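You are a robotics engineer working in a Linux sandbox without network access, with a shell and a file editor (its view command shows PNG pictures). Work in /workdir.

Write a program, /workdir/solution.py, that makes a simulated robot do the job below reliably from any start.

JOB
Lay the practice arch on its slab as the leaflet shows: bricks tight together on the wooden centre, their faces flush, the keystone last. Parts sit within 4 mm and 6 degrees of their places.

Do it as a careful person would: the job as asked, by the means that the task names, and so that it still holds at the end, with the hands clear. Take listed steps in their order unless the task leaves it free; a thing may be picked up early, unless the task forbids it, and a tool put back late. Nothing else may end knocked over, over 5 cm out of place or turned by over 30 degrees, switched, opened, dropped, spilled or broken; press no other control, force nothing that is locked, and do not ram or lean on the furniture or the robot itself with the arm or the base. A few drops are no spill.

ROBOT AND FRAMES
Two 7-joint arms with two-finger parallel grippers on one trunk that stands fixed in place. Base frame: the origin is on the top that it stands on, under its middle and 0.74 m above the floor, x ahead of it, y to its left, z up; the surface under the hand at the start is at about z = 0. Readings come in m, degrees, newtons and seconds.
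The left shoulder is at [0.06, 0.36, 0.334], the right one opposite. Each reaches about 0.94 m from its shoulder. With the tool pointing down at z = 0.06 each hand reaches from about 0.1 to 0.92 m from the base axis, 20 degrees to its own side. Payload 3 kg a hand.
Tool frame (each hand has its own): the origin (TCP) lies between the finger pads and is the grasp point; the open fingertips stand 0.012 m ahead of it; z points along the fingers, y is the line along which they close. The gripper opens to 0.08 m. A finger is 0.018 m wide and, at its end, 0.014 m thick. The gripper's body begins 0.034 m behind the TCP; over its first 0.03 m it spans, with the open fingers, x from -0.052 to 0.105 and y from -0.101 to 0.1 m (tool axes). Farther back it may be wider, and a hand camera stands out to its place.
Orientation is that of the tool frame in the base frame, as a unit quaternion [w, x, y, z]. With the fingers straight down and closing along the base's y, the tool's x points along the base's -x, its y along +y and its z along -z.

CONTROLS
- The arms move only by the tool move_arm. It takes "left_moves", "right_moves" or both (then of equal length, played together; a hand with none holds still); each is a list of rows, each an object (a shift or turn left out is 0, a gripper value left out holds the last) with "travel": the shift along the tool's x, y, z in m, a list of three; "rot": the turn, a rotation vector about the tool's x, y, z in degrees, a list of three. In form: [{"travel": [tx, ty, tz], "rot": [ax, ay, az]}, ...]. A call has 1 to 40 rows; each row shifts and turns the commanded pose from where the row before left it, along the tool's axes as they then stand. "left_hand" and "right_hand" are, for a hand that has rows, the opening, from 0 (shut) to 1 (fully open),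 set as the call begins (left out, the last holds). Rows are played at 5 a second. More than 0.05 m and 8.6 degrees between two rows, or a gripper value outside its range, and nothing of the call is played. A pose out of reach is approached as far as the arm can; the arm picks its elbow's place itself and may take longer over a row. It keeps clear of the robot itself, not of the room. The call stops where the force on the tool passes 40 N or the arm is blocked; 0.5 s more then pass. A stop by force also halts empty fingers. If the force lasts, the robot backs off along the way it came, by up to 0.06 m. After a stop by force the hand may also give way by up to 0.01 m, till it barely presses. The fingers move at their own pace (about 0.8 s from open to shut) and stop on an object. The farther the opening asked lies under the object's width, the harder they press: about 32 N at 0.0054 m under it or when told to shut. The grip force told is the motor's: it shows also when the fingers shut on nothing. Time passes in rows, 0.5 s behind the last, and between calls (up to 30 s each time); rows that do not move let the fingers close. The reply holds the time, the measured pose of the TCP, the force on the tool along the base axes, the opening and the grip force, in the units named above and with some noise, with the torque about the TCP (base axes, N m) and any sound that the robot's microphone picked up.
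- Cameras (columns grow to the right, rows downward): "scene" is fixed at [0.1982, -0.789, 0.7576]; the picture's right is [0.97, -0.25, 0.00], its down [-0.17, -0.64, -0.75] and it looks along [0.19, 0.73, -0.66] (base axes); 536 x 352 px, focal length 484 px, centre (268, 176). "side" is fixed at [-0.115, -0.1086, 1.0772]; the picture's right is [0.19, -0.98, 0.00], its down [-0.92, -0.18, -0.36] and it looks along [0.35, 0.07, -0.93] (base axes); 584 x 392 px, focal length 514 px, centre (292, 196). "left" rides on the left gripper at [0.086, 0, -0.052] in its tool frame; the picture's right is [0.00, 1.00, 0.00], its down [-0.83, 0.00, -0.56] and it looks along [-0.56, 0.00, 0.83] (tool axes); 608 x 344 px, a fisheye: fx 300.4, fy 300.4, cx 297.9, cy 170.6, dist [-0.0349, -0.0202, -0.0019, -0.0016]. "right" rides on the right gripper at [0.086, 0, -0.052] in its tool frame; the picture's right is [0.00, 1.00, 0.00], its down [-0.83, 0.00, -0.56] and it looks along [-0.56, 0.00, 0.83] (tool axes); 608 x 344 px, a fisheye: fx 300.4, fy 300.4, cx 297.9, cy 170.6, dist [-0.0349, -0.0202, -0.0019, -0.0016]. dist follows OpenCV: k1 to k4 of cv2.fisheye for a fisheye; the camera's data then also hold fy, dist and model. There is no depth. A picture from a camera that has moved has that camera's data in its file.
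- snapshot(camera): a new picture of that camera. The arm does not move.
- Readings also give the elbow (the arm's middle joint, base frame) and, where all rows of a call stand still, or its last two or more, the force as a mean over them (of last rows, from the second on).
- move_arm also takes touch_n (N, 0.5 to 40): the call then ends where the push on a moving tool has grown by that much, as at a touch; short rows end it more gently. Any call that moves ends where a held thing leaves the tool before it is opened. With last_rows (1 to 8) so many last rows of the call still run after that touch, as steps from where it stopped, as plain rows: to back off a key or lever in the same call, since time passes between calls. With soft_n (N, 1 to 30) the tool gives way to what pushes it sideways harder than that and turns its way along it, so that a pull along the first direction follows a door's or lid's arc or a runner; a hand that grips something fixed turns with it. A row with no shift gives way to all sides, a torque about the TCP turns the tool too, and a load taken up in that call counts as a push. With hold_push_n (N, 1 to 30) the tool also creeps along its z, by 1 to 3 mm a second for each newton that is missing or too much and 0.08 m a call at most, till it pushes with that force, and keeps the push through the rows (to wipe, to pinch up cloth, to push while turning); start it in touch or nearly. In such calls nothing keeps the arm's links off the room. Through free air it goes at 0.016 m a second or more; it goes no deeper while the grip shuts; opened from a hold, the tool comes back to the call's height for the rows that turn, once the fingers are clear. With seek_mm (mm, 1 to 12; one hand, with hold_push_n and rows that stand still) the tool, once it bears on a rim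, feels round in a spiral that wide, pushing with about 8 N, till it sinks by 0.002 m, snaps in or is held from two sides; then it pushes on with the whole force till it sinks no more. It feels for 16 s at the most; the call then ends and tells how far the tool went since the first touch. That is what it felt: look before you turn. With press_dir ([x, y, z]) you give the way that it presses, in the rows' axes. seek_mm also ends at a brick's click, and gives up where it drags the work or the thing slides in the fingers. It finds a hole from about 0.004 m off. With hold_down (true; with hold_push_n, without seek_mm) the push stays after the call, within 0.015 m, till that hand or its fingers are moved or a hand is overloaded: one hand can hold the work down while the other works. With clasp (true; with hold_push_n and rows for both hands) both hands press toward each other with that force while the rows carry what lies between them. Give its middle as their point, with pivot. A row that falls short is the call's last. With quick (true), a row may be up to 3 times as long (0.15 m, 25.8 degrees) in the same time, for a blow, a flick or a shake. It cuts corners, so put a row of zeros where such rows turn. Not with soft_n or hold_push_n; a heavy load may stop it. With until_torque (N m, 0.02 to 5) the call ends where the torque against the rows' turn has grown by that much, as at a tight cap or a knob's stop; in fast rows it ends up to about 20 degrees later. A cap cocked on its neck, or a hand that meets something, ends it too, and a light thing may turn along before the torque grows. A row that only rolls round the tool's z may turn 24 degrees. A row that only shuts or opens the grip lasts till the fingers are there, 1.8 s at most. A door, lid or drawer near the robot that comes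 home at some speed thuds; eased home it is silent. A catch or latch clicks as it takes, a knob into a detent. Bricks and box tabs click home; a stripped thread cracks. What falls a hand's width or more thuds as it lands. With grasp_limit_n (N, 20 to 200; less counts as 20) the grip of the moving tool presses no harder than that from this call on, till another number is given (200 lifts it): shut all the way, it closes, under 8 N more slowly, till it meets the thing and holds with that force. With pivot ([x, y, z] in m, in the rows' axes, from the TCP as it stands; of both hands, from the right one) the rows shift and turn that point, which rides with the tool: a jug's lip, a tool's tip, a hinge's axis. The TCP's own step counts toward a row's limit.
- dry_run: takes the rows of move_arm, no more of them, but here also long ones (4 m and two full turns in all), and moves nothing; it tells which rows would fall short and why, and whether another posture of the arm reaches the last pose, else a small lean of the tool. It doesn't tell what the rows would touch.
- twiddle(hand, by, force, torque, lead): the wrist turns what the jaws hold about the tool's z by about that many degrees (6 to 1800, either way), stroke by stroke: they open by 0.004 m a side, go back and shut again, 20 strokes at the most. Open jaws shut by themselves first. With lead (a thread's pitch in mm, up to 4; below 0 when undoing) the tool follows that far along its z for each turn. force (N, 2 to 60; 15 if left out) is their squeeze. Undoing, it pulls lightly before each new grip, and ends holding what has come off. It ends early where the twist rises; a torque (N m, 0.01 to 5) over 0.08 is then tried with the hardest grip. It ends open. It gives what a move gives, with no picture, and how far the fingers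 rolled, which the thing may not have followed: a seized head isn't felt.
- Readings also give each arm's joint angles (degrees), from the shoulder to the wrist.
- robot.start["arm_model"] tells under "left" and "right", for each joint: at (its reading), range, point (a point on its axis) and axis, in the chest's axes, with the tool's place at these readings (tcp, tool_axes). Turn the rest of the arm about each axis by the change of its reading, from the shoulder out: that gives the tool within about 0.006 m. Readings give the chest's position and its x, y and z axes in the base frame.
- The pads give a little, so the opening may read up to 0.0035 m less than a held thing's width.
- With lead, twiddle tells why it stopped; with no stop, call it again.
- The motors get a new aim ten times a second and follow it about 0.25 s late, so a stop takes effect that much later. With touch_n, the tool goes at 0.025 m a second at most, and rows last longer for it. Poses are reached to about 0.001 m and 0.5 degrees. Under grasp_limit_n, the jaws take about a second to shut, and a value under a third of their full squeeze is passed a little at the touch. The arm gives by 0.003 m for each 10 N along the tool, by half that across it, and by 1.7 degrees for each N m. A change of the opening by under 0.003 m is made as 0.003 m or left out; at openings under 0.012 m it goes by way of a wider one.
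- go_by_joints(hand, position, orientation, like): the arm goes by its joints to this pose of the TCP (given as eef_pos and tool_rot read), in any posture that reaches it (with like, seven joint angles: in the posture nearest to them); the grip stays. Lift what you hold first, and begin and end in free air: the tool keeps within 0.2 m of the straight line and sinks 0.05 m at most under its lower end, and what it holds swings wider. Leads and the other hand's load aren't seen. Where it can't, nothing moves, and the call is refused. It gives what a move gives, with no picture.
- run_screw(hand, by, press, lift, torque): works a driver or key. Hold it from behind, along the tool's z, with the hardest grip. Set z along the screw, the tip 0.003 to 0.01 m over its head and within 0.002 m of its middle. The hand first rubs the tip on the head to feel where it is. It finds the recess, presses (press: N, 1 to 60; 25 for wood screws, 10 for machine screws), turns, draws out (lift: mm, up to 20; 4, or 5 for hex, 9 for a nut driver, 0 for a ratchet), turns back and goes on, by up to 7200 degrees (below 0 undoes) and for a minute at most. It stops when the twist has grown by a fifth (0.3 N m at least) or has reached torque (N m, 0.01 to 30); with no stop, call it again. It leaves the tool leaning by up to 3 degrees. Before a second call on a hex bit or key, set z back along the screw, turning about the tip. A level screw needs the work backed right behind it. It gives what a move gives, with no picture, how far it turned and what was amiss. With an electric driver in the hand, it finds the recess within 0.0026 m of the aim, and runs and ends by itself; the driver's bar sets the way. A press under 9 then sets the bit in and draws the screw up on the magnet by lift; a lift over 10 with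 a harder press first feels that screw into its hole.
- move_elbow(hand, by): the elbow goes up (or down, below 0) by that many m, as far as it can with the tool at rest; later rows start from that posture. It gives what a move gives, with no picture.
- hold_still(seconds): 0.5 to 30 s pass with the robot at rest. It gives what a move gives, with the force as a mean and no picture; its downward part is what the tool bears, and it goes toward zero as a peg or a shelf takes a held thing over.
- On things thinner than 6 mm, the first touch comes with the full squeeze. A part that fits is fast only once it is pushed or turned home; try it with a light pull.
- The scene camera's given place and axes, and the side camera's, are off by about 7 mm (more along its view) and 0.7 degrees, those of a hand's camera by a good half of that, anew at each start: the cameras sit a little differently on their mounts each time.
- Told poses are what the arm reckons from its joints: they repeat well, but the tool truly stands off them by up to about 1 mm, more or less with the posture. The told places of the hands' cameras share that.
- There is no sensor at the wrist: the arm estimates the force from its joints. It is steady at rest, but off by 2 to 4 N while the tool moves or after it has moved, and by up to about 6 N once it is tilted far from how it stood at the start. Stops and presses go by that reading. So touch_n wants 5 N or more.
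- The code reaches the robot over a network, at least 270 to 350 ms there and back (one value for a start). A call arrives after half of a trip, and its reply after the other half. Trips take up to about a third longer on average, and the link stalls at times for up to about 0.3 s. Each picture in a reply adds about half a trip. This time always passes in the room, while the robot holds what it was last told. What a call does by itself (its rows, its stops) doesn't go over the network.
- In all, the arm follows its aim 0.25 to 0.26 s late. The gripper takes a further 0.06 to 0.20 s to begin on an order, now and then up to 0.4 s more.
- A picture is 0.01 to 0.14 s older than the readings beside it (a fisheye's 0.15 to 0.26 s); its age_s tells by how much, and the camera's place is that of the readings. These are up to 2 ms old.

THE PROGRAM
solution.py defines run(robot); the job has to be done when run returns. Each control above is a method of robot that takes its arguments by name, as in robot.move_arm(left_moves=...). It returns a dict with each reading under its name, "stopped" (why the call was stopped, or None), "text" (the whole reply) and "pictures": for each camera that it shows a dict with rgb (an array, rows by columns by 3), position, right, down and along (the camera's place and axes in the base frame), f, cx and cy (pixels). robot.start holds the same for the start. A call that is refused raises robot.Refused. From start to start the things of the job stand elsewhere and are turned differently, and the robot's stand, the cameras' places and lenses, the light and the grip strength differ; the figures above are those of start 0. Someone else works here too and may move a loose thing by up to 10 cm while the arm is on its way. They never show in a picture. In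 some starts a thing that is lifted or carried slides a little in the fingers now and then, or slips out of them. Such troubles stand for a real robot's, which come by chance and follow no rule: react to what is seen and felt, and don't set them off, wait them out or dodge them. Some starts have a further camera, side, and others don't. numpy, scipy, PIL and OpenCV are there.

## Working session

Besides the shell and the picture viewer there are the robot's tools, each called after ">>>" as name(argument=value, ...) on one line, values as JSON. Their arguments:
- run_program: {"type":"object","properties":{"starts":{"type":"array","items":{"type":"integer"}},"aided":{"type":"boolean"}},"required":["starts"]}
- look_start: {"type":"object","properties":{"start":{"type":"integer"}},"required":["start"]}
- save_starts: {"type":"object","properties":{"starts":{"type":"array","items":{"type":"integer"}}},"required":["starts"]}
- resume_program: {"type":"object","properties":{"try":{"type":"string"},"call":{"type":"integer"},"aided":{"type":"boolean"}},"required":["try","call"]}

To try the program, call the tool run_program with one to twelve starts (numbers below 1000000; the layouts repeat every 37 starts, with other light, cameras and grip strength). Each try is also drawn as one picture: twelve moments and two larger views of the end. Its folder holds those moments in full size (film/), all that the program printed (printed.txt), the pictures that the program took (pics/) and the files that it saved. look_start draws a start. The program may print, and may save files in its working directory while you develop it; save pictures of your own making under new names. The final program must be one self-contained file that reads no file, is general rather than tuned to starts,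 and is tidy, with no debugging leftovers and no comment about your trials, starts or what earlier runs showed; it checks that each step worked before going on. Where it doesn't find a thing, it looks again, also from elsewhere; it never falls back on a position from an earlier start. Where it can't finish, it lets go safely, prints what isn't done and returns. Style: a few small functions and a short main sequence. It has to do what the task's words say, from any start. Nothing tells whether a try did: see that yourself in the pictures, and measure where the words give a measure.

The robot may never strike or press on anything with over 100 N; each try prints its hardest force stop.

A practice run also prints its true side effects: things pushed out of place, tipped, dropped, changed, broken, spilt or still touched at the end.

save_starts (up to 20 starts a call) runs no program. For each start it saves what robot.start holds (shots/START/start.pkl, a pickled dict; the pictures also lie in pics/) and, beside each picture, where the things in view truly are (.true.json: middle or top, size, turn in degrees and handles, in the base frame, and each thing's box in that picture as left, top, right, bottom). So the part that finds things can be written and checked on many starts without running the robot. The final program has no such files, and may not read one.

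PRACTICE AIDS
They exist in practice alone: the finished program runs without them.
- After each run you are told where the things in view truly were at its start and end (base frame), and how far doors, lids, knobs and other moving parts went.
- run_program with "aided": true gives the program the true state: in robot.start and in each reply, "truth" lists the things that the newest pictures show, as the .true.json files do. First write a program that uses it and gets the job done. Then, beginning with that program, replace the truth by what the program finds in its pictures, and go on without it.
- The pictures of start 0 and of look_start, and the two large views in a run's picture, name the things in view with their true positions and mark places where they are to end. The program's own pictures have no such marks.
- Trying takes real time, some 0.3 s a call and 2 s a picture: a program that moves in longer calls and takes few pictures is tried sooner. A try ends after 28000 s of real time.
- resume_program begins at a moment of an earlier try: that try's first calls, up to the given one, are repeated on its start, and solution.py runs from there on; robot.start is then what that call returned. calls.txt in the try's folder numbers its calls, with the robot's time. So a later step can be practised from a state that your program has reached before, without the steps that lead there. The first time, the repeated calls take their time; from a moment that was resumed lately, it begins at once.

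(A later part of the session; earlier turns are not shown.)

```bash
cd /workdir && cat src/d_plan.py
```

```text
# ---------------------------------------------------------------- planning

# Approach and grasp are tool poses in the part's frame, before and after the fingers have drawn it straight.
# A plan without a place sets the part down on the table, or pushes it along if its grasp lies beside the part.
Plan = namedtuple("Plan", "cost arm part approach grasp goal place")
GRIP_POINTS = {  # x and z of where the pads go for laying, in mm, the best first
    "centre": [(0, 50), (0, 59)], "pier": [(4, 27), (4, 31)], "skewback": [(10, 26), (10, 33), (22, 33)],
    "brick": [(0, 40), (0, 49)], "keystone": [(0, 54), (0, 64)],
}
SKEWS = [(0, frame())] + [(cost, frame(**{axis: sign * angle})) for sign in (1, -1) for cost, axis, angle in [
    (3, "roll", 8), (5, "yaw", 15), (7, "roll", 15), (10, "yaw", 25), (14, "roll", 22), (18, "yaw", 35)]]
PUSHES = [(abs(roll) / 10, frame(pitch=pitch, roll=roll) @ frame(yaw=yaw) @ DOWN)  # tool poses for a push along x
          for roll in range(-45, 46, 15) for pitch in (0, -25, -45) for yaw in range(0, 360, 30)]
LIFT = {"centre": 0.04, "pier": 0.076, "skewback": 0.045, "brick": 0.062, "keystone": 0.062}  # frees it from its place


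@functools.cache
def laying_grasps(kind):
    """Grasps that hold a part by its two flat faces and leave its bed free, each with a cost."""
    return [(2 * min(rank, 1) + (pitch / 30) ** 2, frame(x * MM, 0, z * MM, pitch=pitch) @ frame(yaw=yaw) @ DOWN)
            for rank, (x, z) in enumerate(GRIP_POINTS[kind]) for pitch in range(-56, 57, 8) for yaw in (0, 180)]


@functools.cache
def all_grasps(kind):
    """Grasps by any two faces that are about parallel, each with a cost."""
    shape, grasps = SHAPES[kind], []
    normals, offsets = shape.planes[0][:, :3], shape.planes[0][:, 3]
    pad = np.array([(0, 0, 0), (4, 0, 0), (-4, 0, 0), (0, 0, 4), (0, 0, -4)]) * MM
    for turn, x, z in itertools.product([frame(), frame(yaw=90), frame(roll=90)], range(-24, 25, 8), range(-24, 25, 8)):
        spot = frame(*shape.points.mean(0)) @ turn @ frame(x * MM, 0, z * MM)
        depths, rates = -(apply(spot, pad) @ normals.T + offsets), normals @ spot[:3, 1]
        ahead, behind = (np.min(depths / np.maximum(sign * rates, 1e-9), axis=1) for sign in (1, -1))
        if depths.min() > 0 and max(np.ptp(ahead), np.ptp(behind)) < 1.3 * MM and ahead[0] + behind[0] < 0.073:
            cost = (x * x + z * z) / 400 + (turn[1, 1] < 0.5)
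            grasps += [(cost, spot @ frame(y=(ahead[0] - behind[0]) / 2, pitch=pitch) @ frame(yaw=yaw) @ DOWN)
                       for pitch in range(0, 360, 10) for yaw in (0, 180)]
    return grasps


def opening(kind, approach):
    """How far the fingers open, in mm, to pass the part; beside it they stay shut."""
    if SHAPES[kind].distance(approach[None, :3, 3]) > 0.02:
        return 0
    x, y, z = apply(inv(approach), SHAPES[kind].points).T
    return min(80, round(2 * abs(y[(abs(x) < 0.03) & (z < 0.014)]).max(initial=0) / MM + 8))


def lifted(kind, pose, place):
    """The pose of a part that has been drawn out of its place, or lifted off the table."""
    return pose @ frame(z=LIFT[kind]) if place else frame(z=0.05) @ pose


def taking(plan):
    return plan.part.pose, plan.approach, plan.part.place


def leaving(plan):
    return plan.goal, plan.grasp, plan.place


def halfway(plan):
    return (plan.part.pose + plan.goal) / 2, plan.grasp, None


def passage(kind, pose, grasp, place):
    """The tool's poses as it takes or leaves a part: from where it stands off, in to the part, to where that is lifted."""
    return [pose @ grasp @ frame(z=-back) for back in (0.1, 0.06, 0.03, 0)] + [lifted(kind, pose, place) @ grasp]


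def over_table(tools):
    """How far hand and fingers stay over the table."""
    corners = np.vstack([HAND.corners, finger_shape(54).corners])
    return (tools[..., 2, :3] @ corners.T).min(-1) + tools[..., 2, 3] - 1.5 * MM


def crowding(arm, part, pose, grasp, place, scene):
    """A cost for how narrowly arm and hand pass things as they take or leave the part at that pose."""
    poses, others = passage(part.kind, pose, grasp, place), [t for t in scene if t is not part]
    fingers = finger_shape(opening(part.kind, grasp))
    body = min(apply(poses[3], HAND.corners)[:, 2].min(), clearance(HAND, poses[3], [Thing(part.kind, pose)]))
    tips = apply(poses[3], fingers.corners)[:, 2].min()
    if arm.has_failed(poses[0]) or arm.has_failed(poses[4]) or (
            pose is not part.pose and clearance(part.shape, pose, [t for t in others if t.loose]) < 0):
        return np.inf
    for tool in poses[3::-1] + poses[4:]:
        body, tips = min(body, clearance(HAND, tool, others)), min(tips, clearance(fingers, tool, others))
        if body < 2 * MM or tips < 0:
            return np.inf
    return max(0, 3 - body / 0.005) ** 2 + max(0, 2 - tips / 0.002) ** 2 + arm.easiest(poses, scene)[0] / 2


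def within_reach(plans, end, limit):
    """Those of the plans that stay under the limit with the arm's strain at that end counted in."""
    for arm in dict.fromkeys(plan.arm for plan in plans):
        own = [plan for plan in plans if plan.arm is arm]
        tools, numbers = np.unique([np.matmul(*end(plan)[:2]) for plan in own], axis=0, return_inverse=True)
        costs = np.where((tools[:, 2, 2] < -0.42) & (over_table(tools) > 0), 6 * (1 + tools[:, 2, 2]), np.inf)
        costs[costs < limit] += arm.strain(arm.postures(tools[costs < limit])).min(-1) / 2
        yield from (plan._replace(cost=plan.cost + cost) for plan, cost in zip(own, costs[numbers.ravel()]) if plan.cost + cost < limit)


def ranked(plans, ends, scene, limit):
    """Those of the plans that stay under the limit with reach and room at these ends counted in, the cheapest first."""
    for end in ends:
        plans = list(within_reach(plans, end, limit))
    heap, known = sorted((plan.cost, number, 0, plan) for number, plan in enumerate(plans)), {}
    while heap and heap[0][0] < limit:
        cost, number, passed, plan = heapq.heappop(heap)
        if passed == len(ends):
            yield plan._replace(cost=cost)
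            continue
        pose, grasp, place = ends[passed](plan)
        key = plan.arm, (pose @ grasp).tobytes()
        if key not in known:
            known[key] = crowding(plan.arm, plan.part, pose, grasp, place, scene)
        heapq.heappush(heap, (cost + known[key], number, passed + 1, plan))


def holds(site, part, grasps, limit):
    """Plans, still without a goal, to take the part with one of the grasps or to keep hold of it."""
    if arm := site.holder:
        return [Plan(0, arm, part, arm.grasp, twin @ arm.grasp, None, None) for twin in TWINS[part.kind]]
    approaches = ((cost, grasp, twin @ grasp) for twin in TWINS[part.kind] for cost, grasp in grasps)
    return [Plan(cost + extra, arm, part, approach @ skew, grasp, None, None)
            for cost, grasp, approach in approaches if part.pose[2] @ approach[:, 2] < -0.3
            for extra, skew in (SKEWS[:1] if part.place else SKEWS) if cost + extra < limit for arm in site.arms]


def layings(site, parts, places, limit):
    """Plans that take one of the parts straight to one of the places."""
    goals = {place: site.slab.pose @ PLACES[place] for place in places}
    plans = [plan._replace(goal=goals[place], place=place) for part in parts for place in places
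             for plan in holds(site, part, laying_grasps(part.kind), limit) if abs(plan.grasp[1, 1]) > 0.9]
    return ranked(plans, [leaving] if site.holder else [leaving, taking], site.scene, limit)


def free_poses(site, part, rest):
    """Poses in which the part could rest among the things on the table, each with a cost."""
    others = [t for t in site.scene if t is not part]
    for x, y in itertools.product(*(np.arange(a, b, 0.05) for a, b in zip(*site.bounds))):
        if (site.area @ (x, y, 1)).max() < -0.03 and clearance(part.shape, frame(x, y) @ rest, others) > -0.02:
            for yaw in range(0, 360, 40):
                pose = frame(x, y, 0, yaw) @ rest
                room = clearance(part.shape, pose, others)
                if room > 0.01:
                    yield 100 * (0.03 - room) + 2 * norm(pose[:2, 3] - part.middle[:2]), pose


def shiftings(site, part, rests, limit):
    """Plans that set the part down on a free spot in one of the rests; a few for each of some different grasps."""
    for rest in rests:
        grasps = [(cost, grasp) for cost, grasp in all_grasps(part.kind) if rest[2] @ grasp[:, 2] < -0.42 and over_table(rest @ grasp) > 0]
        goals, taken = None, []
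        for take in ranked(holds(site, part, grasps, limit), [] if site.holder else [taking], site.scene, limit):
            if not any(arm is take.arm and alike(grasp, take.approach, 25) for arm, grasp in taken):
                goals = goals or list(free_poses(site, part, rest))
                plans = [take._replace(cost=take.cost + cost, goal=goal) for cost, goal in goals]
                yield from itertools.islice(ranked(plans, [leaving], site.scene, limit), 0, 18, 3)
                taken.append((take.arm, take.approach))
            if len(taken) == 6:
                break


def rightings(site, part, limit):
    return shiftings(site, part, RESTS[part.kind][:part.rest], limit)


def pushings(site, part, limit):
    """Plans that push the part square to one of its sides; one for each spot that it can get to."""
    others = [t for t in site.scene if t is not part]
    for plane in part.shape.planes[0] @ inv(part.pose):
        ahead = -unit(plane[:2])
        spot = part.middle[:2] + ahead * (plane @ (*part.middle, 1) - 0.032)
        start = inv(part.pose) @ frame(*spot, 0.024, yaw=np.degrees(np.arctan2(*ahead[::-1])))
        for length in np.arange(0.02, 0.15, 0.02) if abs(plane[2]) < 0.3 else ():
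            goal = frame(*ahead * length) @ part.pose
            if clearance(part.shape, goal, others) < 0.005 or (site.area @ (*goal[:2, 3], 1)).max() > 0:
                break
            plans = [Plan(cost, arm, part, start @ tool, start @ tool, goal, None) for cost, tool in PUSHES for arm in site.arms]
            yield from itertools.islice(ranked(plans, [taking, halfway, leaving], site.scene, limit), int(length > 0.05))


def leads_to(plan, search, *arguments):
    """Whether the search finds something once the plan's part is at its goal."""
    before, plan.part.pose = plan.part.pose, plan.goal
    found = any(search(*arguments))
    plan.part.pose = before
    return found


def advances(site, part, places, limit):
    yield from layings(site, [part], places, limit)
    yield from rightings(site, part, limit)


def ways(site, parts, places, limit):
    """Plans that lay one of the parts, else right it, else shift it to where it can be laid or righted."""
    yield from layings(site, parts, places, limit)
    for part in parts:
        yield from (plan for plan in rightings(site, part, limit) if leads_to(plan, advances, site, part, places, limit))
    for part in parts:
        yield from rightings(site, part, limit)
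    for part in parts:
        plans = shiftings(site, part, RESTS[part.kind][part.rest:part.rest + 1], limit)
        yield from (plan for plan in plans if leads_to(plan, advances, site, part, places, limit))


def hinders(kind, pose, plan):
    """Whether such a thing at that pose would be in the way of the plan."""
    costs = ([crowding(plan.arm, plan.part, *end(plan), things) for things in ([], [Thing(kind, pose)])]
             for end in ([taking, leaving] if plan.place else [taking]))
    return any(beside > alone + 2 for alone, beside in costs)


def clearings(site, part, places, limit):
    """Plans that move other parts out of the way of the best plan that there would be for this one without them."""
    scene, others = site.scene, [t for t in site.scene if t.loose and t is not part]
    site.scene = [t for t in scene if t not in others]
    wish = next(ways(site, [part], places, limit), None)
    site.scene = scene
    for other in others:
        if wish and hinders(other.kind, other.pose, wish):
            plans = itertools.chain(shiftings(site, other, RESTS[other.kind][:other.rest + 1], limit), pushings(site, other, limit))
            yield from (plan for plan in plans if not hinders(other.kind, plan.goal, wish))


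def plans_for(site, parts, places):
    """Ways to get on, roomy ones first: with one of the parts, else by clearing its way or pushing it into the open.

    What is in the hand comes first, then what has fallen on or against the slab, or was laid too early.
    """
    laid = [site.slab, *site.slab.riders]
    strays = [t for t in site.scene if t.loose and t.rest == len(RESTS[t.kind]) and clearance(t.shape, t.pose, laid) < 0.01]
    strays += [t for t in laid if t.kind == "keystone" and t.place not in places]
    for part, limit in itertools.product([site.holder.load] if site.holder else strays, (20, 45)):
        yield from advances(site, part, places if part in parts else [], limit)
    for limit in () if site.holder else (20, 45):
        yield from ways(site, parts, places, limit)
        for part in (part for part in parts if part.loose):
            yield from clearings(site, part, places, limit)
            plans = sorted(pushings(site, part, limit), key=lambda plan: plan.cost)
            yield from (plan for plan in plans if leads_to(plan, ways, site, [part], places, limit))
```

```bash
cd /workdir && cat src/e_job.py; cat src/zz_debug.txt
```

```text
# ---------------------------------------------------------------- keeping track of things

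SURVEY = [  # eye, target and yaw for the left hand; the right hand's are their mirror images
    ((0.42, 0.55, 0.45), (0.45, 0.58, 0), 0), ((0.42, 0.55, 0.40), (0.22, 0.62, 0), -130),
    ((0.40, 0.33, 0.45), (0.38, 0.25, 0), -90), ((0.42, 0.12, 0.40), (0.20, 0.10, 0), -170),
    ((0.42, 0.08, 0.45), (0.47, 0.08, 0), -15),
]
TABLE = (-0.1, -1.0), (0.8, 0.8)
ROUGHLY_LEVEL = leeway(np.eye(4), (5, 5, 0.7), (0.1, 0.1, 2))


def walls(ahead, right, left):
    """Bounds for the arms, a hand's width beyond these lines; what the room holds out there is not known."""
    return [Thing("wall", frame(ahead)), Thing("wall", frame(y=right, yaw=-90)), Thing("wall", frame(y=left, yaw=90))]


class Site:
    """The arms, and what is known of the things on the table."""

    def __init__(self, robot):
        self.arms = left, right = Arm(robot, "left"), Arm(robot, "right")
        left.other, right.other = right, left
        self.scene = walls(0.57, -0.63, 0.63) + [Thing("pillar", frame(*arm.shoulder[:2])) for arm in self.arms]
        self.slab, self.area, self.bounds = None, None, None
        self.doubts = []  # spots where things may have changed
        self.surveys, self.inspected = 0, 0

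    @property
    def holder(self):
        return next((arm for arm in self.arms if arm.load), None)

    @property
    def laid(self):
        return {part.place: part for part in self.slab.riders} if self.slab else {}

    def missing(self):
        return list((Counter(kind for kind, _ in PLACES) - Counter(t.kind for t in self.scene)).elements())

    def forget(self, part):
        self.scene.remove(part)
        if part.place:
            self.slab.riders.remove(part)

    def unsettled(self):
        """The laid parts that can still shift: not those on pins, nor the centre once it is boxed in."""
        boxed = any(part.kind == "skewback" for part in self.slab.riders)
        return [part for part in self.slab.riders if part.kind in VOUSSOIRS or part.kind == "centre" and not boxed]

    def next_step(self):
        """The parts for the first of the leaflet's steps that is not done, and the places open to them."""
        laid = self.laid
        for places in STEPS:
            for place in places:
                if place in laid and laid[place].askew and laid[place].lays < 3:
                    return [laid[place]], [place]
            if free := [place for place in places if place not in laid]:
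                return [t for t in self.scene if t.kind == places[0][0] and not t.place], free
        return [], []


def looking(eye, target, yaw):
    """The tool pose at which its camera looks from the eye at the target."""
    along = unit(np.subtract(target, eye))
    down = unit(np.cross(along, frame(yaw=yaw)[:3, 1]))
    camera = frame(*eye)
    camera[:3, :3] = np.c_[np.cross(down, along), down, along]
    return camera @ inv(CAMERA)


def survey(site):
    """Looks over the whole table, from other places each time; the first time it calibrates the hand cameras."""
    views, mounts = [], [arm.mount for arm in site.arms]
    shift = apply(frame(yaw=137 * site.surveys), np.array([0.04 * bool(site.surveys), 0, 0]))
    site.surveys += 1
    for arm in site.arms:
        mirror = np.array([1, arm.side, 1])
        arm.failed.clear()
        for eye, target, yaw in SURVEY:
            if arm.go_to_one([looking(eye * mirror + shift, target * mirror, yaw * arm.side)], [0], site.scene):
                views.append(arm.look())
    if site.slab:
        return take_stock(site, views, site.bounds[0] - 0.2, site.bounds[1] + 0.2)
    scene = detect(["slab"], EdgeMap(views, *TABLE, cell=5 * MM), [], least=0.3, reaches=(8, 5, 4), blur=2.5)
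    if scene:
        fit(scene, views, reaches=(10, 8, 5, 3, 2, 1.5), mounts=mounts)
        leaflets = detect(["leaflet"] * 2, EdgeMap(views, (0.3, -1), (0.9, 1), cell=8 * MM), scene, least=0.5,
                          reaches=(20, 12, 8, 5, 3, 2), blur=1.2)
        fixed = [Thing("stand", leaflet.pose) for leaflet in leaflets]
        scene += detect(site.missing(), EdgeMap(views, *TABLE), scene + fixed)
        fit(scene, views, fixed, reaches=(2, 1.5, 1.5), mounts=mounts)
        hull = ConvexHull(np.vstack([apply(t.pose, t.shape.corners)[:, :2] for t in scene]))
        site.area, site.bounds = hull.equations, (hull.min_bound, hull.max_bound)
        site.slab, site.scene = scene[0], site.scene + scene + fixed
        site.scene[:3] = walls(max([t.pose[0, 3] for t in leaflets], default=0.6),
                               min(-0.63, hull.min_bound[1] - 0.15), max(0.63, hull.max_bound[1] + 0.15))


def look_around(site, spot):
    """Looks at the spot from three sides, if it can with the arm that is loaded or else nearer, and takes stock."""
    views, spot = [], np.array([*spot[:2], 0.03])
    for bearing in (60, 180, 300):
        eyes = [apply(frame(*spot, yaw=bearing + swing), np.array([0.13, 0, height])) for swing in (0, 35, -35) for height in (0.3, 0.4)]
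        poses = [looking(eye, spot, yaw) for eye in eyes for yaw in range(0, 360, 30)]
        for arm in sorted(site.arms, key=lambda arm: norm(spot - arm.shoulder) - 9 * bool(arm.load)):
            if arm.go_to_one(poses, [10 * pose[2, 3] for pose in poses], site.scene):
                views.append(arm.look())
                break
    site.doubts = [other for other in site.doubts if norm(other[:2] - spot[:2]) > 0.08]
    if views:
        take_stock(site, views, spot[:2] - 0.25, spot[:2] + 0.25)


def play(part):
    """How a loose part may be off from where it is thought to be."""
    return ROUGHLY_LEVEL if part.rest < len(RESTS[part.kind]) else leeway(np.eye(4), (3, 3, 3), (4, 4, 4))


def gone(thing, views, scene, ways=ROUGHLY_LEVEL, least=0.4):
    """Measures a thing anew if the views show enough of it; tells whether they show that it is not there."""
    return agreement(thing, views, scene)[1] > 40 * len(views) ** 0.5 and not measure(thing, views, scene, ways, least=least)


def take_stock(site, views, low, high):
    """Forgets what the views show to be gone, and searches that part of the table for what is missing."""
    scene, slab = site.scene, site.slab
    def within(thing):
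        return (low < thing.middle[:2]).all() and (thing.middle[:2] < high).all()
    for part in [t for t in scene if t.loose and within(t) and all(t is not a.load for a in site.arms)]:
        if gone(part, views, scene, play(part)):
            site.forget(part)
    if within(slab):
        if gone(slab, views, scene):
            others = [t for t in scene if t is not slab and not t.place]
            for found in detect(["slab"], EdgeMap(views, low, high, cell=5 * MM), others, least=0.3, reaches=(8, 5, 3, 2)):
                slab.move_to(found.pose @ frame(yaw=180 * (apart(found.pose, slab.pose)[1] > 90)))
        if measure(slab, views, scene, ROUGHLY_LEVEL):
            check_arch(site, views)
    note("stock", site, views, low, high)
    found = detect(site.missing(), EdgeMap(views, low, high), scene, tipped=True, least=0.42)
    note("found", [(t.kind, t.middle.round(3), t.pose[2, :3].round(1)) for t in found], "missing before", site.missing())
    scene += found


def is_seated(site, part, views, least=0):
    """Measures how the part sits in its place; tells whether it is there, or None if the views don't show the place."""
    part.pose = goal = site.slab.pose @ PLACES[part.place]
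    if agreement(part, views, site.scene)[1] < 40 * len(views) ** 0.5:
        return None
    fit([part], views, site.scene, (5, 3, 2, 1.5), leeway(goal, (1, 1.5, 0.5), (0.5, 1, 1.5)))
    distance, angle = part.off(goal)
    part.askew = part.kind not in PINNED and (distance > 3 * MM or angle > 4)
    note("released", part, goal, agreement(part, views, site.scene), hue_share(part, views, site.scene))
    return bool(agreement(part, views, site.scene)[0] > max(least, 0.85 - hue_share(part, views, site.scene)))


def check_arch(site, views):
    """Forgets laid parts that have left their places, and takes note of missing ones that sit in a place."""
    for part in site.unsettled():
        if is_seated(site, part, views) is False:
            site.forget(part)
    for place in [place for place in PLACES if place not in site.laid]:
        part = Thing(place[0], site.slab.pose @ PLACES[place], place)
        if part.kind in site.missing() and is_seated(site, part, views, least=0.48):
            site.scene.append(part)
            site.slab.riders.append(part)


# ---------------------------------------------------------------- handling parts

LOOKOUT_COSTS, LOOKOUTS = zip(*(  # tool poses beside the slab and across it, from which both its ends show past a load
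    (abs(abs(yaw) - 90) / 30 + 15 * (height - aside), frame(yaw=yaw) @ frame(-aside, 0, height) @ DOWN)
    for yaw in (90, -90, 60, -60, 120, -120) for aside in (0.12, 0.06, 0) for height in (0.17, 0.21, 0.25, 0.29)))
SLIDES = [frame(x * MM, 0, z * MM, pitch=pitch) for x, z, pitch in [
    (0, 7, 0), (7, 0, 0), (-7, 0, 0), (0, 0, 12), (0, 0, -12), (0, 14, 0), (0, -7, 0), (0, 7, 25), (0, 7, -25), (0, 0, 40), (0, 0, -40)]]
DESCENTS = {  # the way into a place, in mm outward and up; parts on pins shun the end plate first, then the centre
    "pier": [(-0.8, 68), (-0.8, 48), (0.6, 40), (0.3, -0.5)], "skewback": [(-0.6, 37), (-0.6, 14), (0.3, -0.5)],
    **dict.fromkeys(("centre", *VOUSSOIRS), [(0, 12), (0, -0.5)]),
}
ASIDES = [(0, 0, 0), (0, 1.3, 0), (0, -1.3, 0)], [(0, 0, 0), (-0.7, 0, 0), (0.9, 0, 0)]


def check_load(arm, view, scene):
    """Measures how the part lies in the fingers, where it may have slid."""
    if agreement(arm.load, [view], scene)[1] > 30:
        starts = [view.tool @ slide @ inv(view.tool) for slide in SLIDES]
        arm.unseen = 0 if measure(arm.load, [view], scene, leeway(view.tool, (3, 1, 3), (3, 4, 2)), starts) else arm.unseen + 1
        arm.grasp = inv(arm.load.pose) @ view.tool
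        if arm.unseen > 1:
            raise Trouble(f"the {arm.load.kind} is not seen in the fingers", view.tool[:3, 3])


def reach(site, plan):
    """Brings the hand to the part, which it measures twice on the way; returns the pose from which it set out."""
    _, arm, part, approach = plan[:4]
    scene, views, poses = site.scene, [], passage(part.kind, *taking(plan))
    arm.grip(opening(part.kind, approach) * MM)
    arm.travel(arm.easiest(poses, scene)[1], scene)
    for stand_off in (frame(z=-0.04), frame()):
        views.append(arm.look())
        moved = gone(part, views, scene, play(part))
        rating, visible = agreement(part, views[-1:], scene)
        if moved or rating < 0.3 and visible > 40:
            raise Trouble(f"the {part.kind} is no longer where it was", part.middle)
        if not arm.feel(part.pose @ approach @ stand_off):
            raise arm.fail(poses[0], f"the hand did not get to the {part.kind}", part.middle)
    return poses[0]


def push(site, plan):
    arm, part = plan.arm, plan.part
    arm.failed.append(reach(site, plan))
    arm.feel(plan.goal @ plan.approach, 12)
    arm.move(frame(z=0.05) @ arm.pose)
    site.forget(part)
    site.doubts.append(apply(plan.goal, part.shape.middle))


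def pick(site, plan):
    _, arm, part, approach, grasp = plan[:5]
    outset = reach(site, plan)
    arm.grip(0)
    if arm.width < 0.02:
        raise Trouble(f"the fingers missed the {part.kind}", part.middle)
    arm.load, arm.grasp, arm.unseen, above = part, grasp, 0, lifted(part.kind, part.pose, part.place) @ approach
    if part.place:
        part.place = None
        site.slab.riders.remove(part)
    if not arm.move(above) and arm.stopped:
        raise arm.fail(outset, f"the {part.kind} did not come up", part.middle)
    check_load(arm, arm.look(), site.scene)


def carry(site, plan, goal):
    """Takes the load to where it is just clear of its goal."""
    arm, part = plan.arm, plan.part
    distance, angle = apart(arm.grasp, plan.grasp)
    if (distance > 5 * MM or angle > 6) and crowding(arm, part, goal, arm.grasp, plan.place, site.scene) > 45:
        raise Trouble(f"the {part.kind} is not held as planned")
    cost, posture = arm.easiest(passage(part.kind, goal, arm.grasp, plan.place)[::-1], site.scene)
    if cost == np.inf:
        raise arm.fail(lifted(part.kind, goal, plan.place) @ plan.grasp, f"the {part.kind}'s goal is out of reach")
    arm.travel(posture, site.scene)


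def let_go(arm, width):
    arm.load = None
    arm.grip(width)
    arm.move(arm.pose @ frame(z=-0.1), stride=0.025)


def set_down(site, plan):
    arm, part = plan.arm, plan.part
    carry(site, plan, plan.goal)
    check_load(arm, arm.look(), site.scene)
    above = arm.pose
    arm.feel(plan.goal @ arm.grasp)
    if part.off(plan.goal)[0] > 4 * MM:
        raise arm.fail(above, f"the {part.kind} did not get down to the table", part.middle)
    let_go(arm, (opening(part.kind, arm.grasp) + 2) * MM)
    part.pose = plan.goal
    if gone(part, [arm.look()], site.scene):
        raise Trouble(f"the {part.kind} did not stay where it was put", part.middle)


def put_away(site, arm):
    """Lowers the load, however it is held, onto a free spot and lets go."""
    part, spots = arm.load, list(free_poses(site, arm.load, np.eye(4)))
    if spots:
        arm.go_to_one([frame(z=0.15) @ pose @ DOWN for _, pose in spots], [3 * cost for cost, _ in spots], site.scene)
    arm.feel(frame(z=0.016 - arm.pose[2, 3]) @ arm.pose)
    let_go(arm, 0.08)
    site.forget(part)
    site.doubts.append(arm.pose[:3, 3])


def take_aim(site, arm, views, ways, least):
    """Adds a view, and measures the load and the slab in the same pictures."""
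    views.append(arm.look())
    check_load(arm, views[-1], site.scene)
    if gone(site.slab, views, site.scene, ways, least):
        raise Trouble("the slab is no longer where it was", site.slab.middle)


def lower(site, plan, aside):
    """Takes aim twice as it lowers the load into its place, that many mm off the line; tells whether it got home."""
    arm, part, views = plan.arm, plan.part, []
    descent = [frame(*np.add((x, 0, z), aside) * MM) for x, z in DESCENTS[part.kind]]
    for stage in (descent[:1], descent):
        take_aim(site, arm, views, leeway(np.eye(4), (2, 2, 0.7), (0.1, 0.1, 0.3)), 0.25)
        goal = site.slab.pose @ PLACES[plan.place]
        note("aim", part, goal)
        if not all(arm.feel(goal @ step @ arm.grasp, 10) for step in stage):
            break
    for force in (12, 15, 20):
        x, y, height = step_to(goal, part.pose)[:3]
        if height > 1.5 * MM: note("NOTE", "short", part.kind, (np.array([x, y, height]) * 1000).round(1))
        if 1.5 * MM < height < 0.011:
            arm.feel(goal @ frame(x, y, -0.5 * MM) @ arm.grasp, force)
    note("seated", part, goal)
    return step_to(goal, part.pose)[2] < 3 * MM


def lay(site, plan):
    arm, part, slab = plan.arm, plan.part, site.slab
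    if arm.go_to_one(slab.pose @ LOOKOUTS, LOOKOUT_COSTS, site.scene):
        take_aim(site, arm, [], ROUGHLY_LEVEL, 0.4)
    carry(site, plan, slab.pose @ PLACES[plan.place])
    above = arm.pose
    part.lays += 1
    for aside in ASIDES[part.lays % 2]:
        if lower(site, plan, aside):
            break
        arm.move(above)
    else:
        arm.failed += [above] * (part.lays > 1)
        raise Trouble(f"the {part.kind} did not go home", slab.middle)
    let_go(arm, (opening(part.kind, arm.grasp) + 2) * MM)
    part.place = plan.place
    slab.riders.append(part)
    views = [arm.look()]
    measure(slab, views, site.scene, ROUGHLY_LEVEL)
    if is_seated(site, part, views) is False or part.askew:
        raise Trouble(f"the {part.kind} does not sit right", slab.middle)


# ---------------------------------------------------------------- the job

def free_hands(site):
    """Draws empty hands back from whatever they are at, and puts a load away if it is not known how it is held."""
    for arm in site.arms:
        if arm.load:
            arm.grip(0)
            if arm.unseen > 1:
                put_away(site, arm)
        elif arm.pose[2, 3] < 0.18:
            arm.grip(max(arm.width + 0.002, 0.056))
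            arm.move(arm.pose @ frame(z=-0.05))


def advance(site):
    """Does the next thing that is to be done; tells whether there was one."""
    parts, places = site.next_step() if site.slab else ([], [None])
    if site.slab and places in ([], STEPS[-1]) and site.inspected != len(site.slab.riders):
        site.inspected = len(site.slab.riders)
        site.doubts.append(site.slab.middle)
    if site.slab and site.doubts:
        free_hands(site)
        look_around(site, site.doubts[-1])
        if site.missing() and not site.holder and site.surveys < 5:
            survey(site)
        return True
    if not places:
        return False
    plan = next(plans_for(site, parts, places), None) if parts or site.holder else None
    note("plan", plan)
    if not plan:
        if site.surveys > 7:
            return False
        if site.holder:
            put_away(site, site.holder)
        survey(site)
        return True
    if site.holder:
        plan.arm.grasp = plan.grasp
    else:
        (pick if opening(plan.part.kind, plan.approach) else push)(site, plan)
    if site.holder:
        (lay if plan.place else set_down)(site, plan)
    return True


def withdraw(site):
    if site.holder:
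        put_away(site, site.holder)
    free_hands(site)
    for arm in site.arms:
        arm.park(site.scene)


def keep_at(site, action, rounds):
    """Repeats the action as long as it has more to do or runs into trouble."""
    for _ in range(rounds):
        try:
            if not action(site):
                return
        except Trouble as trouble:
            print(trouble)
            note("TROUBLE", trouble)
            site.doubts += [] if trouble.spot is None else [trouble.spot]
            if trouble.lost:
                site.forget(trouble.lost)


def run(robot):
    site = Site(robot)
    for arm in site.arms:
        arm.move(frame(z=0.38 - arm.pose[2, 3]) @ arm.pose, stride=0.04)
    keep_at(site, advance, 120)
    keep_at(site, withdraw, 4)
    undone = ["%s %+d" % place for place in PLACES if place not in site.laid or site.laid[place].askew]
    print("Not laid: " + ", ".join(undone) if undone else "The arch is laid.")


# ================= development harness =================
import pickle, traceback, time as _time
_LOG = open("log.txt", "w")
_VIEWS = []
_STATE = {"t": 0, "truth": None, "n": 0}
_NAME = {'arch slab': 'slab', 'arch centre': 'centre', 'pier brick': 'pier', 'skewback': 'skewback', 'arch brick': 'brick', 'keystone': 'keystone'}


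def _v(step):
    return "(%.1f %.1f %.1f | %.1f %.1f %.1f)" % (*(step[:3] * 1000), *np.degrees(step[3:]))


def _say(*a):
    print("%6.1f c%d v%d" % (_STATE["t"], _STATE["n"], len(_VIEWS) - 1), *a, file=_LOG, flush=True)


def _mid(thing, pose):
    m = frame(*thing.shape.middle)
    return step_to(pose @ m, thing.pose @ m)


_print, _TROUBLES, _PLANS, _T0 = print, [], [], _time.time()


def print(*a, **k):
    if "file" in k or str(a[0]).startswith(("CRASH", "Not laid", "The arch")):
        _print(*a, **k)


def note(what, *a):
    if what == "TROUBLE":
        _TROUBLES.append(str(a[0]))
        if len(_TROUBLES) > 4 and len(set(_TROUBLES[-5:])) == 1 and "slipped" not in _TROUBLES[-1] or len(_TROUBLES) > 30:
            _say(what, *a)
            raise RuntimeError("dev abort: " + str(a[0]))
    if what == "refit":
        agreement(a[0], a[4], a[5])
        _say("refit", a[0].kind, _v(_mid(a[0], a[1])), "rating %.2f" % a[2], "n%d" % a[3], agreement.parts[0].round(2), agreement.parts[1].round(), "z %.1f" % (a[0].pose[2, 3] * 1000))
        _VIEWS[-1].setdefault("fits", []).append((a[0].kind, a[1], a[0].pose, [(r.kind, r.pose) for r in a[0].riders]))
    elif what == "route":
        arm, path = a[:2]; steps = spaced(path, (3, 3, 3, 3, 6, 6, 10))
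        _say("route", arm.name, len(path), "strain %.0f hazard %.0f" % (arm.strain(steps).max(), arm.hazard(steps, a[2]).max()), path[-1].round().astype(int))
    elif what == "stock":
        _VIEWS[-1]["stock"] = dict(n=len(a[1]), low=a[2], high=a[3], scene=[(t.kind, t.pose, t.place, any(t is r.load for r in a[0].arms)) for t in a[0].scene],
                                   carried=[[(t.kind, t.pose) for t in v.carried.values()] for v in a[1]])
    elif what == "plan":
        p = a[0]
        if p is None:
            _say("PLAN none")
        else:
            _say("PLAN", p.arm.name, p.part.kind, p.part.pose[:3, 3].round(3), "->", p.goal[:3, 3].round(3), p.place,
                 "cost %.1f" % p.cost, "grasp", (p.grasp[:3, 3] * 1000).round(), "lean/pitch", np.degrees(np.arcsin(np.clip(p.grasp[1::-1, 2], -1, 1))).round(), "x", "AXIS" + "xyz"[abs(p.grasp[:3, 1]).argmax()], "rest", p.part.rest, "skew", round(min(apart(t @ p.grasp, p.approach)[1] for t in TWINS[p.part.kind])))
            _PLANS.append((p.part.kind, p.place, *p.goal[:2, 3].round(2)))
            if _PLANS.count(_PLANS[-1]) > 7 or _time.time() - _T0 > 4200:
                raise RuntimeError("dev abort: loop or time")
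    elif what in ("aim", "seated", "released", "final"):
        _say(what.upper(), a[0].kind, _v(_mid(a[0], a[1])), a[0].place or "", *(np.round(x, 2) for x in a[2:]))
    else:
        _say(what, *a)


class _Proxy:
    def __init__(self, robot):
        self._r, self.start, self.Refused = robot, robot.start, robot.Refused
        self._known = []
        self._watch(robot.start)

    def _watch(self, r):
        T = r.get("truth")
        if T is None:
            return
        T = T["things"] if isinstance(T, dict) else T
        for t in T:
            if t["name"] in _NAME or t["name"] == "leaflet":
                c = np.array(t["centre"])
                same = [k for k in self._known if k["name"] == t["name"] and norm(np.array(k["centre"]) - c) < 0.004]
                if not same:
                    self._known.append(t)
                    if _STATE["n"] > 45 and len(_VIEWS) > 10:
                        _say("   truth", t["name"], t["centre"], t["yaw"], t["tilt"])

    def __getattr__(self, name):
        def call(**k):
            try:
                r = getattr(self._r, name)(**k)
            except self.Refused as e:
                _STATE["n"] += 1
                _say("NOTE refused", name, e, np.round(k.get("like", 0)).astype(int))
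                raise
            _STATE["n"] += 1
            _STATE["t"] = r.get("time") or _STATE["t"]
            if name == "snapshot":
                _VIEWS.append({"hand": k["camera"], "pic": r["pictures"][k["camera"]], "truth": r.get("truth"), "reading": _STATE["last"]})
                self._watch(r)
            elif name == "dry_run":
                if "every row is in reach" not in r["text"]:
                    _say("   dry:", r["text"][:260])
            else:
                _STATE["last"] = {a: b for a, b in r.items() if a not in ("pictures", "truth")}
                h = "left" if "left_moves" in k or k.get("hand") == "left" else "right"
                extra = [x for x in r["text"].split("\n") if "sound" in x or "hear" in x or "thud" in x]
                if r.get("stopped") or extra:
                    _say("   STOP", h, r.get("stopped"), r[h + "_wrist_force"], "w", r[h + "_width"], extra)
                elif name == "move_arm" and ("touch_n" in k or k.get(h + "_hand") == 0):
                    _say("   mv", h, "F", r[h + "_wrist_force"], "w", r[h + "_width"], r[h + "_grasp_force"], "q", np.round(r[h + "_joint angles"]).astype(int))
                elif name == "go_by_joints" and abs(np.array(r[h + "_joint angles"]) - k["like"]).max() > 12:
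                    _say("NOTE posture", np.round(k["like"]).astype(int), np.round(r[h + "_joint angles"]).astype(int))
            return r
        return call


_run, _Arm, _ARMS = run, Arm, []


class Arm(_Arm):
    def __init__(self, *a):
        super().__init__(*a)
        _ARMS.append(self)


def run(robot):
    t0 = _time.time()
    proxy = _Proxy(robot)
    try:
        _run(proxy)
    except Exception as e:
        _say("CRASH", traceback.format_exc())
        print("CRASH", repr(e)[:200])
    _print(len(_TROUBLES), "troubles:", "; ".join(dict.fromkeys(_TROUBLES))[:400])
    _say("real", round(_time.time() - t0), "cpu", round(_time.process_time()))
    for v in _VIEWS:
        v["pic"] = {k: (cv2.imencode(".png", x)[1] if k == "rgb" else x) for k, x in v["pic"].items()}
    pickle.dump({"views": _VIEWS, "mounts": {a.name: a.mount for a in _ARMS}}, open("log.pkl", "wb"))
```

```bash
cd /workdir && sh build.sh; cat lg.sh raw.sh t18.py t9.py dev.py sub.py; ls runs | tail -40
```

```text
1608 solution.py
# brief log: lg.sh RUN [from] [to] [width]
python - "$@" <<'P'
import sys,re
a=sys.argv; out=[]; dry=0
for l in open(f'/workdir/runs/{a[1]}/log.txt'):
    l=re.sub(' +',' ',l.strip()); m=re.match(r'([\d.]+) (c\d+) (v-?\d+) (.*)',l)
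    if not m:
        if "Error" in l and "dev abort" not in l: out.append(l)
        continue
    t,c,v,r=m.groups()
    if r.startswith('dry:'):
        dry+=1; last=re.search(r'\((row.*?);',r); continue
    if r.startswith(('RELEASED','SEATED')):
        n=[float(x) for x in re.findall(r'-?\d+\.\d',r)]
        if sum(x*x for x in n[:3])**.5<2.2 and sum(x*x for x in n[3:])**.5<3: continue
    elif r.startswith('refit'):
        n=[float(x) for x in re.findall(r'-?\d+\.\d+',r)]
        if n[6]>0.45 and sum(x*x for x in n[:3])**.5<3 and sum(x*x for x in n[3:6])**.5<4: continue
    elif r.startswith('STOP'):
        if 'changed by as much' in r: continue
        r=re.sub(r'stopped in row \d+ \(\w+ hand\): |; the commanded pose.*?(?=\[)','',r)
    elif r.startswith('PLAN'):
        if t=='0.0': continue
        r=re.sub(r"grasp | x \[.*|lean/pitch |cost |[(',)]|(?<=\[) | (?=\])|\.(?=[ \]])",'',r); r=re.sub(r'(?<=[ \[-])0\.','.',r)
        if dry: r+=f' ({dry} dry: {last and last.group(1)})'
        dry=0
    elif r.startswith('found'): r=r.replace('array','').replace("'",'')
    elif not r.startswith(('TROUBLE','CRASH','real','NOTE')): continue
    out.append(f'{c} {v} {r}')
w=int(a[4]) if len(a)>4 else 170
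print('\n'.join(o[:w] for o in out[int(a[2]) if len(a)>2 else 0:int(a[3]) if len(a)>3 else 999]))
P
# raw.sh RUN c0 c1 [width]
awk -v a=$2 -v b=$3 '{c=substr($2,2)+0; if (c>=a && c<=b) print}' runs/$1/log.txt | sed -E 's/ +/ /g; s/^ ?[0-9.]+ //; s/stopped in row ([0-9]+) \(\w+ hand\): the force on the tool changed by as much as was asked; the commanded pose now lies on the row.s line, as far along as the tool got/touch r\1/; s/\[ /[/g; s/elbow z.*//' | cut -c1-${4:-130}
from dev import *
import sys
def gaps(side,q,other=None):
    L=Linkage(side); b=L.balls(np.array(q,float)); lower=b[LOWER_ARM],RADII[LOWER_ARM]
    n=Linkage(-side).balls(PARKED if other is None else np.array(other,float))
    def m(a,ra,c,rc,o1,o2):
        d=norm(a[:,None]-c,axis=-1)-ra[:,None]-rc; i,j=np.unravel_index(d.argmin(),d.shape); return '%4.0f(%d,%d)'%(d.min()*1000,i+o1,j+o2)
    tr=(norm(b[:,:2],axis=-1)-RADII)
    return 'own %s other %s trunk %4.0f(%d)'%(m(*lower,b[BASE],RADII[BASE],15,0),m(b[11:],RADII[11:],n,RADII,11,0),tr.min()*1000,tr.argmin()), L.chain(np.array(q,float))[6,:3,3].round(2)
for d in () if __name__!="__main__" else sorted(glob.glob('runs/%s_*/log.txt'%sys.argv[1])):
    lines=open(d).read().split('\n'); print(d)
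    for i,l in enumerate(lines):
        if 'NOTE refused' in l:
            q=[int(x) for x in re.findall(r'-?\d+',l[l.index('['):])]; side=1 if 'left' in lines[i+1] else -1
            print('  REF',l.split()[1],side,q,*gaps(side,q))
        if 'did not get to' in l:
            p=lines[i-1]
            if ' q [' in p:
                q=[int(x) for x in re.findall(r'-?\d+',p[p.index(' q ['):])]; side=1 if 'left' in p else -1
                print('  SHORT',l.split()[1],side,q,*gaps(side,q))
            else: print('  short?',re.sub(' +',' ',p)[:30],p[-60:])
from dev import *
import sys
class FakeRobot:
    def __init__(s,n): s.start=pickle.load(open(f'shots/{n}/start.pkl','rb'))
def make_site(s):
    T=true_things(truth(s)); site=Site(FakeRobot(s)); [setattr(a,'posture',PARKED) for a in site.arms]; mov=[t for t in T if t.kind!='leaflet']; L=[t for t in T if t.kind=='leaflet']
    site.slab=mov[0]; h=ConvexHull(np.vstack([apply(t.pose,t.shape.corners)[:,:2] for t in mov])); site.area=h.equations; site.bounds=h.min_bound,h.max_bound
    site.scene=mov+[Thing('stand',t.pose) for t in L]+walls(L[0].pose[0,3],min(-.63,h.min_bound[1]-.15),max(.63,h.max_bound[1]+.15))+[Thing('pillar',frame(*a.shoulder[:2])) for a in site.arms]
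    return site
def describe(p):
    skew=round(min(apart(t @ p.grasp, p.approach)[1] for t in TWINS[p.part.kind]))
    tilt=np.degrees(np.arccos(min(1,-(p.part.pose@p.approach)[2,2])))
    d=f'{p.part.kind[0]}{p.arm.name[0].upper()}{p.cost:.0f}'+(f's{skew}' if skew else '')+(f't{tilt:.0f}' if tilt>35 else '')
    if opening(p.part.kind,p.grasp)==0: return f'[PUSH {d} {(p.goal-p.part.pose)[:2,3]}]'
    return d if p.place else f'[{d} {"xyz"[abs(p.grasp[:3,1]).argmax()]} r{p.part.rest}>{Thing(p.part.kind,p.goal).rest}]'
def step(site):
    parts,places=site.next_step()
    if not places: return None
    kind=places[0][0]
    if not parts:
        t=Thing(kind,site.slab.pose@PLACES[places[0]]); t.place=places[0]; site.scene.append(t); site.slab.riders.append(t); return '(unseen)'
    p=next(plans_for(site,parts,places),None)
    if p is None:
        out=f'**{kind}{parts[0].pose[:2,3]}r{parts[0].rest}>{places}**'; p=Plan(0,None,parts[0],None,None,site.slab.pose@PLACES[places[0]],places[0])
    else: out=describe(p)
    p.part.pose,p.part.place=p.goal,p.place
    if p.place: site.slab.riders.append(p.part)
    return out
def play(site):
    out=[]
    while len(out)<25 and (o:=step(site)): out.append(o)
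    return out
if __name__=='__main__':
  for s in (map(int,sys.argv[1:]) if len(sys.argv)>1 else range(37)):
    t0=time.time(); out=play(make_site(s)); print(s,round(time.time()-t0),' '.join(o for o in out if len(o)>4 or int(o[2:])>7),flush=True)
import os, glob, pickle, time, numpy as np, json, re
src=''.join(open(f).read() for f in sorted(glob.glob('/workdir/src/[a-z]_*.py')))
src+='\ndef note(*a): pass\n'
if not os.path.exists('/workdir/built.py') or open('/workdir/built.py').read()!=src: open('/workdir/built.py','w').write(src)
from built import *
from truthlib import truth
np.set_printoptions(precision=2,suppress=True,linewidth=180)
NAME={'arch slab':'slab','arch centre':'centre','pier brick':'pier','skewback':'skewback','arch brick':'brick','keystone':'keystone','leaflet':'leaflet'}
def true_things(T):
    return [Thing(NAME[t['name']],frame(*t['centre'][:2],0,t['yaw']+(90 if t['name']=='leaflet' else 0))) for t in T if t['name'] in NAME]
def survey_views(s):
    L=pickle.load(open(f'/workdir/runs/007_start{s}/log.pkl','rb')); M={'left':np.zeros(6),'right':np.zeros(6)}
    return [View(l['pic'],M[l['hand']],.08) for l in L],M,L
def draw(view,things,reach=2,z=3,scene=None):
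    im=cv2.resize(view.lens['rgb'][...,::-1],None,fx=z,fy=z,interpolation=cv2.INTER_CUBIC)
    for t in things:
        e=find_edges(view,t,things if scene is None else scene,reach)
        for u,o,w in zip(view.project(e.points)[0],e.offset,e.weight):
            cv2.circle(im,tuple(np.round((u+.5)*z-.5).astype(int)),1,(255,0,0) if w<.2 else (0,255,0) if abs(o)<.6 else (0,0,255),-1)
    return im
def yaw_of(T): return np.degrees(np.arctan2(T[1,0],T[0,0]))
def load_run(d):
    L=pickle.load(open(f'/workdir/runs/{d}/log.pkl','rb')); out=[]
    for v in L['views']:
        p=dict(v['pic']); p['rgb']=cv2.imdecode(p['rgb'],1)
        w=View(p,L['mounts'][v['hand']].copy(),v['reading'][v['hand']+'_width']); w.log=v; out.append(w)
    return out
def fitted(view,which=2):
    T={}
    for f in view.log.get('fits',[]):
        T[f[0]]=Thing(f[0],f[which])
        for i,(k,p) in enumerate(f[3]): T[(k,i)]=Thing(k,p)
    return list(T.values())
def show(d,ns,z=2,name='v/a.png',reach=2):
    V=load_run(d); ims=[draw(V[n],fitted(V[n]),reach=reach,z=z) for n in ns]
    cv2.imwrite('/workdir/'+name,np.vstack(ims))
def sub(f,a,b,n=1):
    f='/workdir/src/'+f; s=open(f).read(); assert s.count(a)>=1,(f,a); open(f,'w').write(s.replace(a,b) if n==0 else s.replace(a,b,n))
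def between(f,a,b,new):
    f='/workdir/src/'+f; s=open(f).read(); i=s.index(a); j=s.index(b,i) if b else len(s); open(f,'w').write(s[:i]+new+s[j:])
016_start3
017_start1
017_start13
017_start17
017_start2
017_start20
017_start23
017_start28
017_start5
018_start23
018_start7
019_start1
019_start13
019_start16
019_start2
019_start20
019_start22
019_start23
019_start27
019_start28
019_start5
020_start10
020_start12
020_start15
020_start21
020_start24
020_start26
020_start6
020_start7
021_start0
021_start11
021_start14
021_start19
021_start25
021_start29
021_start31
021_start4
021_start8
021_start9
022_start11
```

```bash
cd /workdir && sh lg.sh 021_start29 | tail -60 | cut -c1-220; ls runs/021_start29 runs/021_start29/film
```

```text
c2 v-1 PLAN none
c41 v9 PLAN right centre [.467 -.075 0] -> [.343 -.152 .027] centre 0 1.4 [0 0 50] [0 16] x AXISy rest 0 skew 0
c69 v16 PLAN left pier [.272 -.428 0] -> [.334 -.031 .027] pier -1 15.5 [4 0 31] [0 16] x AXISy rest 0 skew 8
c84 v19 refit pier (0.2 -1.6 0.1 | -7.2 0.5 -2.3) rating 0.76 n1 [0.75 0.8 ] [62. 84.] z 34.4
c85 v19 NOTE refused go_by_joints it found no way there; nothing moved [ 73 58 2 65 12 42 115]
c86 v19 TROUBLE the left arm finds no way
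c86 v19 PLAN left pier [.272 -.429 .052] -> [.334 -.031 .027] pier -1 4.3 [4 0 31] [8 16] x AXISy rest 4 skew 0
c87 v19 NOTE refused go_by_joints it found no way there; nothing moved [ 68 58 10 65 2 42 117]
c88 v19 TROUBLE the left arm finds no way
c88 v19 PLAN left pier [.272 -.429 .053] -> [.334 -.031 .027] pier -1 4.3 [4 0 31] [8 16] x AXISy rest 4 skew 0
c89 v19 NOTE refused go_by_joints it found no way there; nothing moved [ 68 58 10 65 2 42 117]
c90 v19 TROUBLE the left arm finds no way
c90 v19 PLAN left pier [.272 -.429 .053] -> [.334 -.031 .027] pier -1 4.3 [4 0 31] [8 16] x AXISy rest 4 skew 0
c91 v19 NOTE refused go_by_joints it found no way there; nothing moved [ 68 58 10 65 2 42 117]
c92 v19 TROUBLE the left arm finds no way
c92 v19 PLAN left pier [.272 -.429 .053] -> [.334 -.031 .027] pier -1 4.3 [4 0 31] [8 16] x AXISy rest 4 skew 0
c93 v19 NOTE refused go_by_joints it found no way there; nothing moved [ 68 58 10 65 2 42 117]
c94 v19 TROUBLE the left arm finds no way
c94 v19 CRASH Traceback (most recent call last):
c94 v19 real 417 cpu 40
runs/021_start29:
calls.txt
film
film.png
log.pkl
log.txt
pics
printed.txt
solution.py

runs/021_start29/film:
00_0s.png
01_13s.png
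02_27s.png
03_38s.png
04_49s.png
05_60s.png
06_103s.png
07_117s.png
08_131s.png
09_147s.png
10_167s.png
11_181s.png
```

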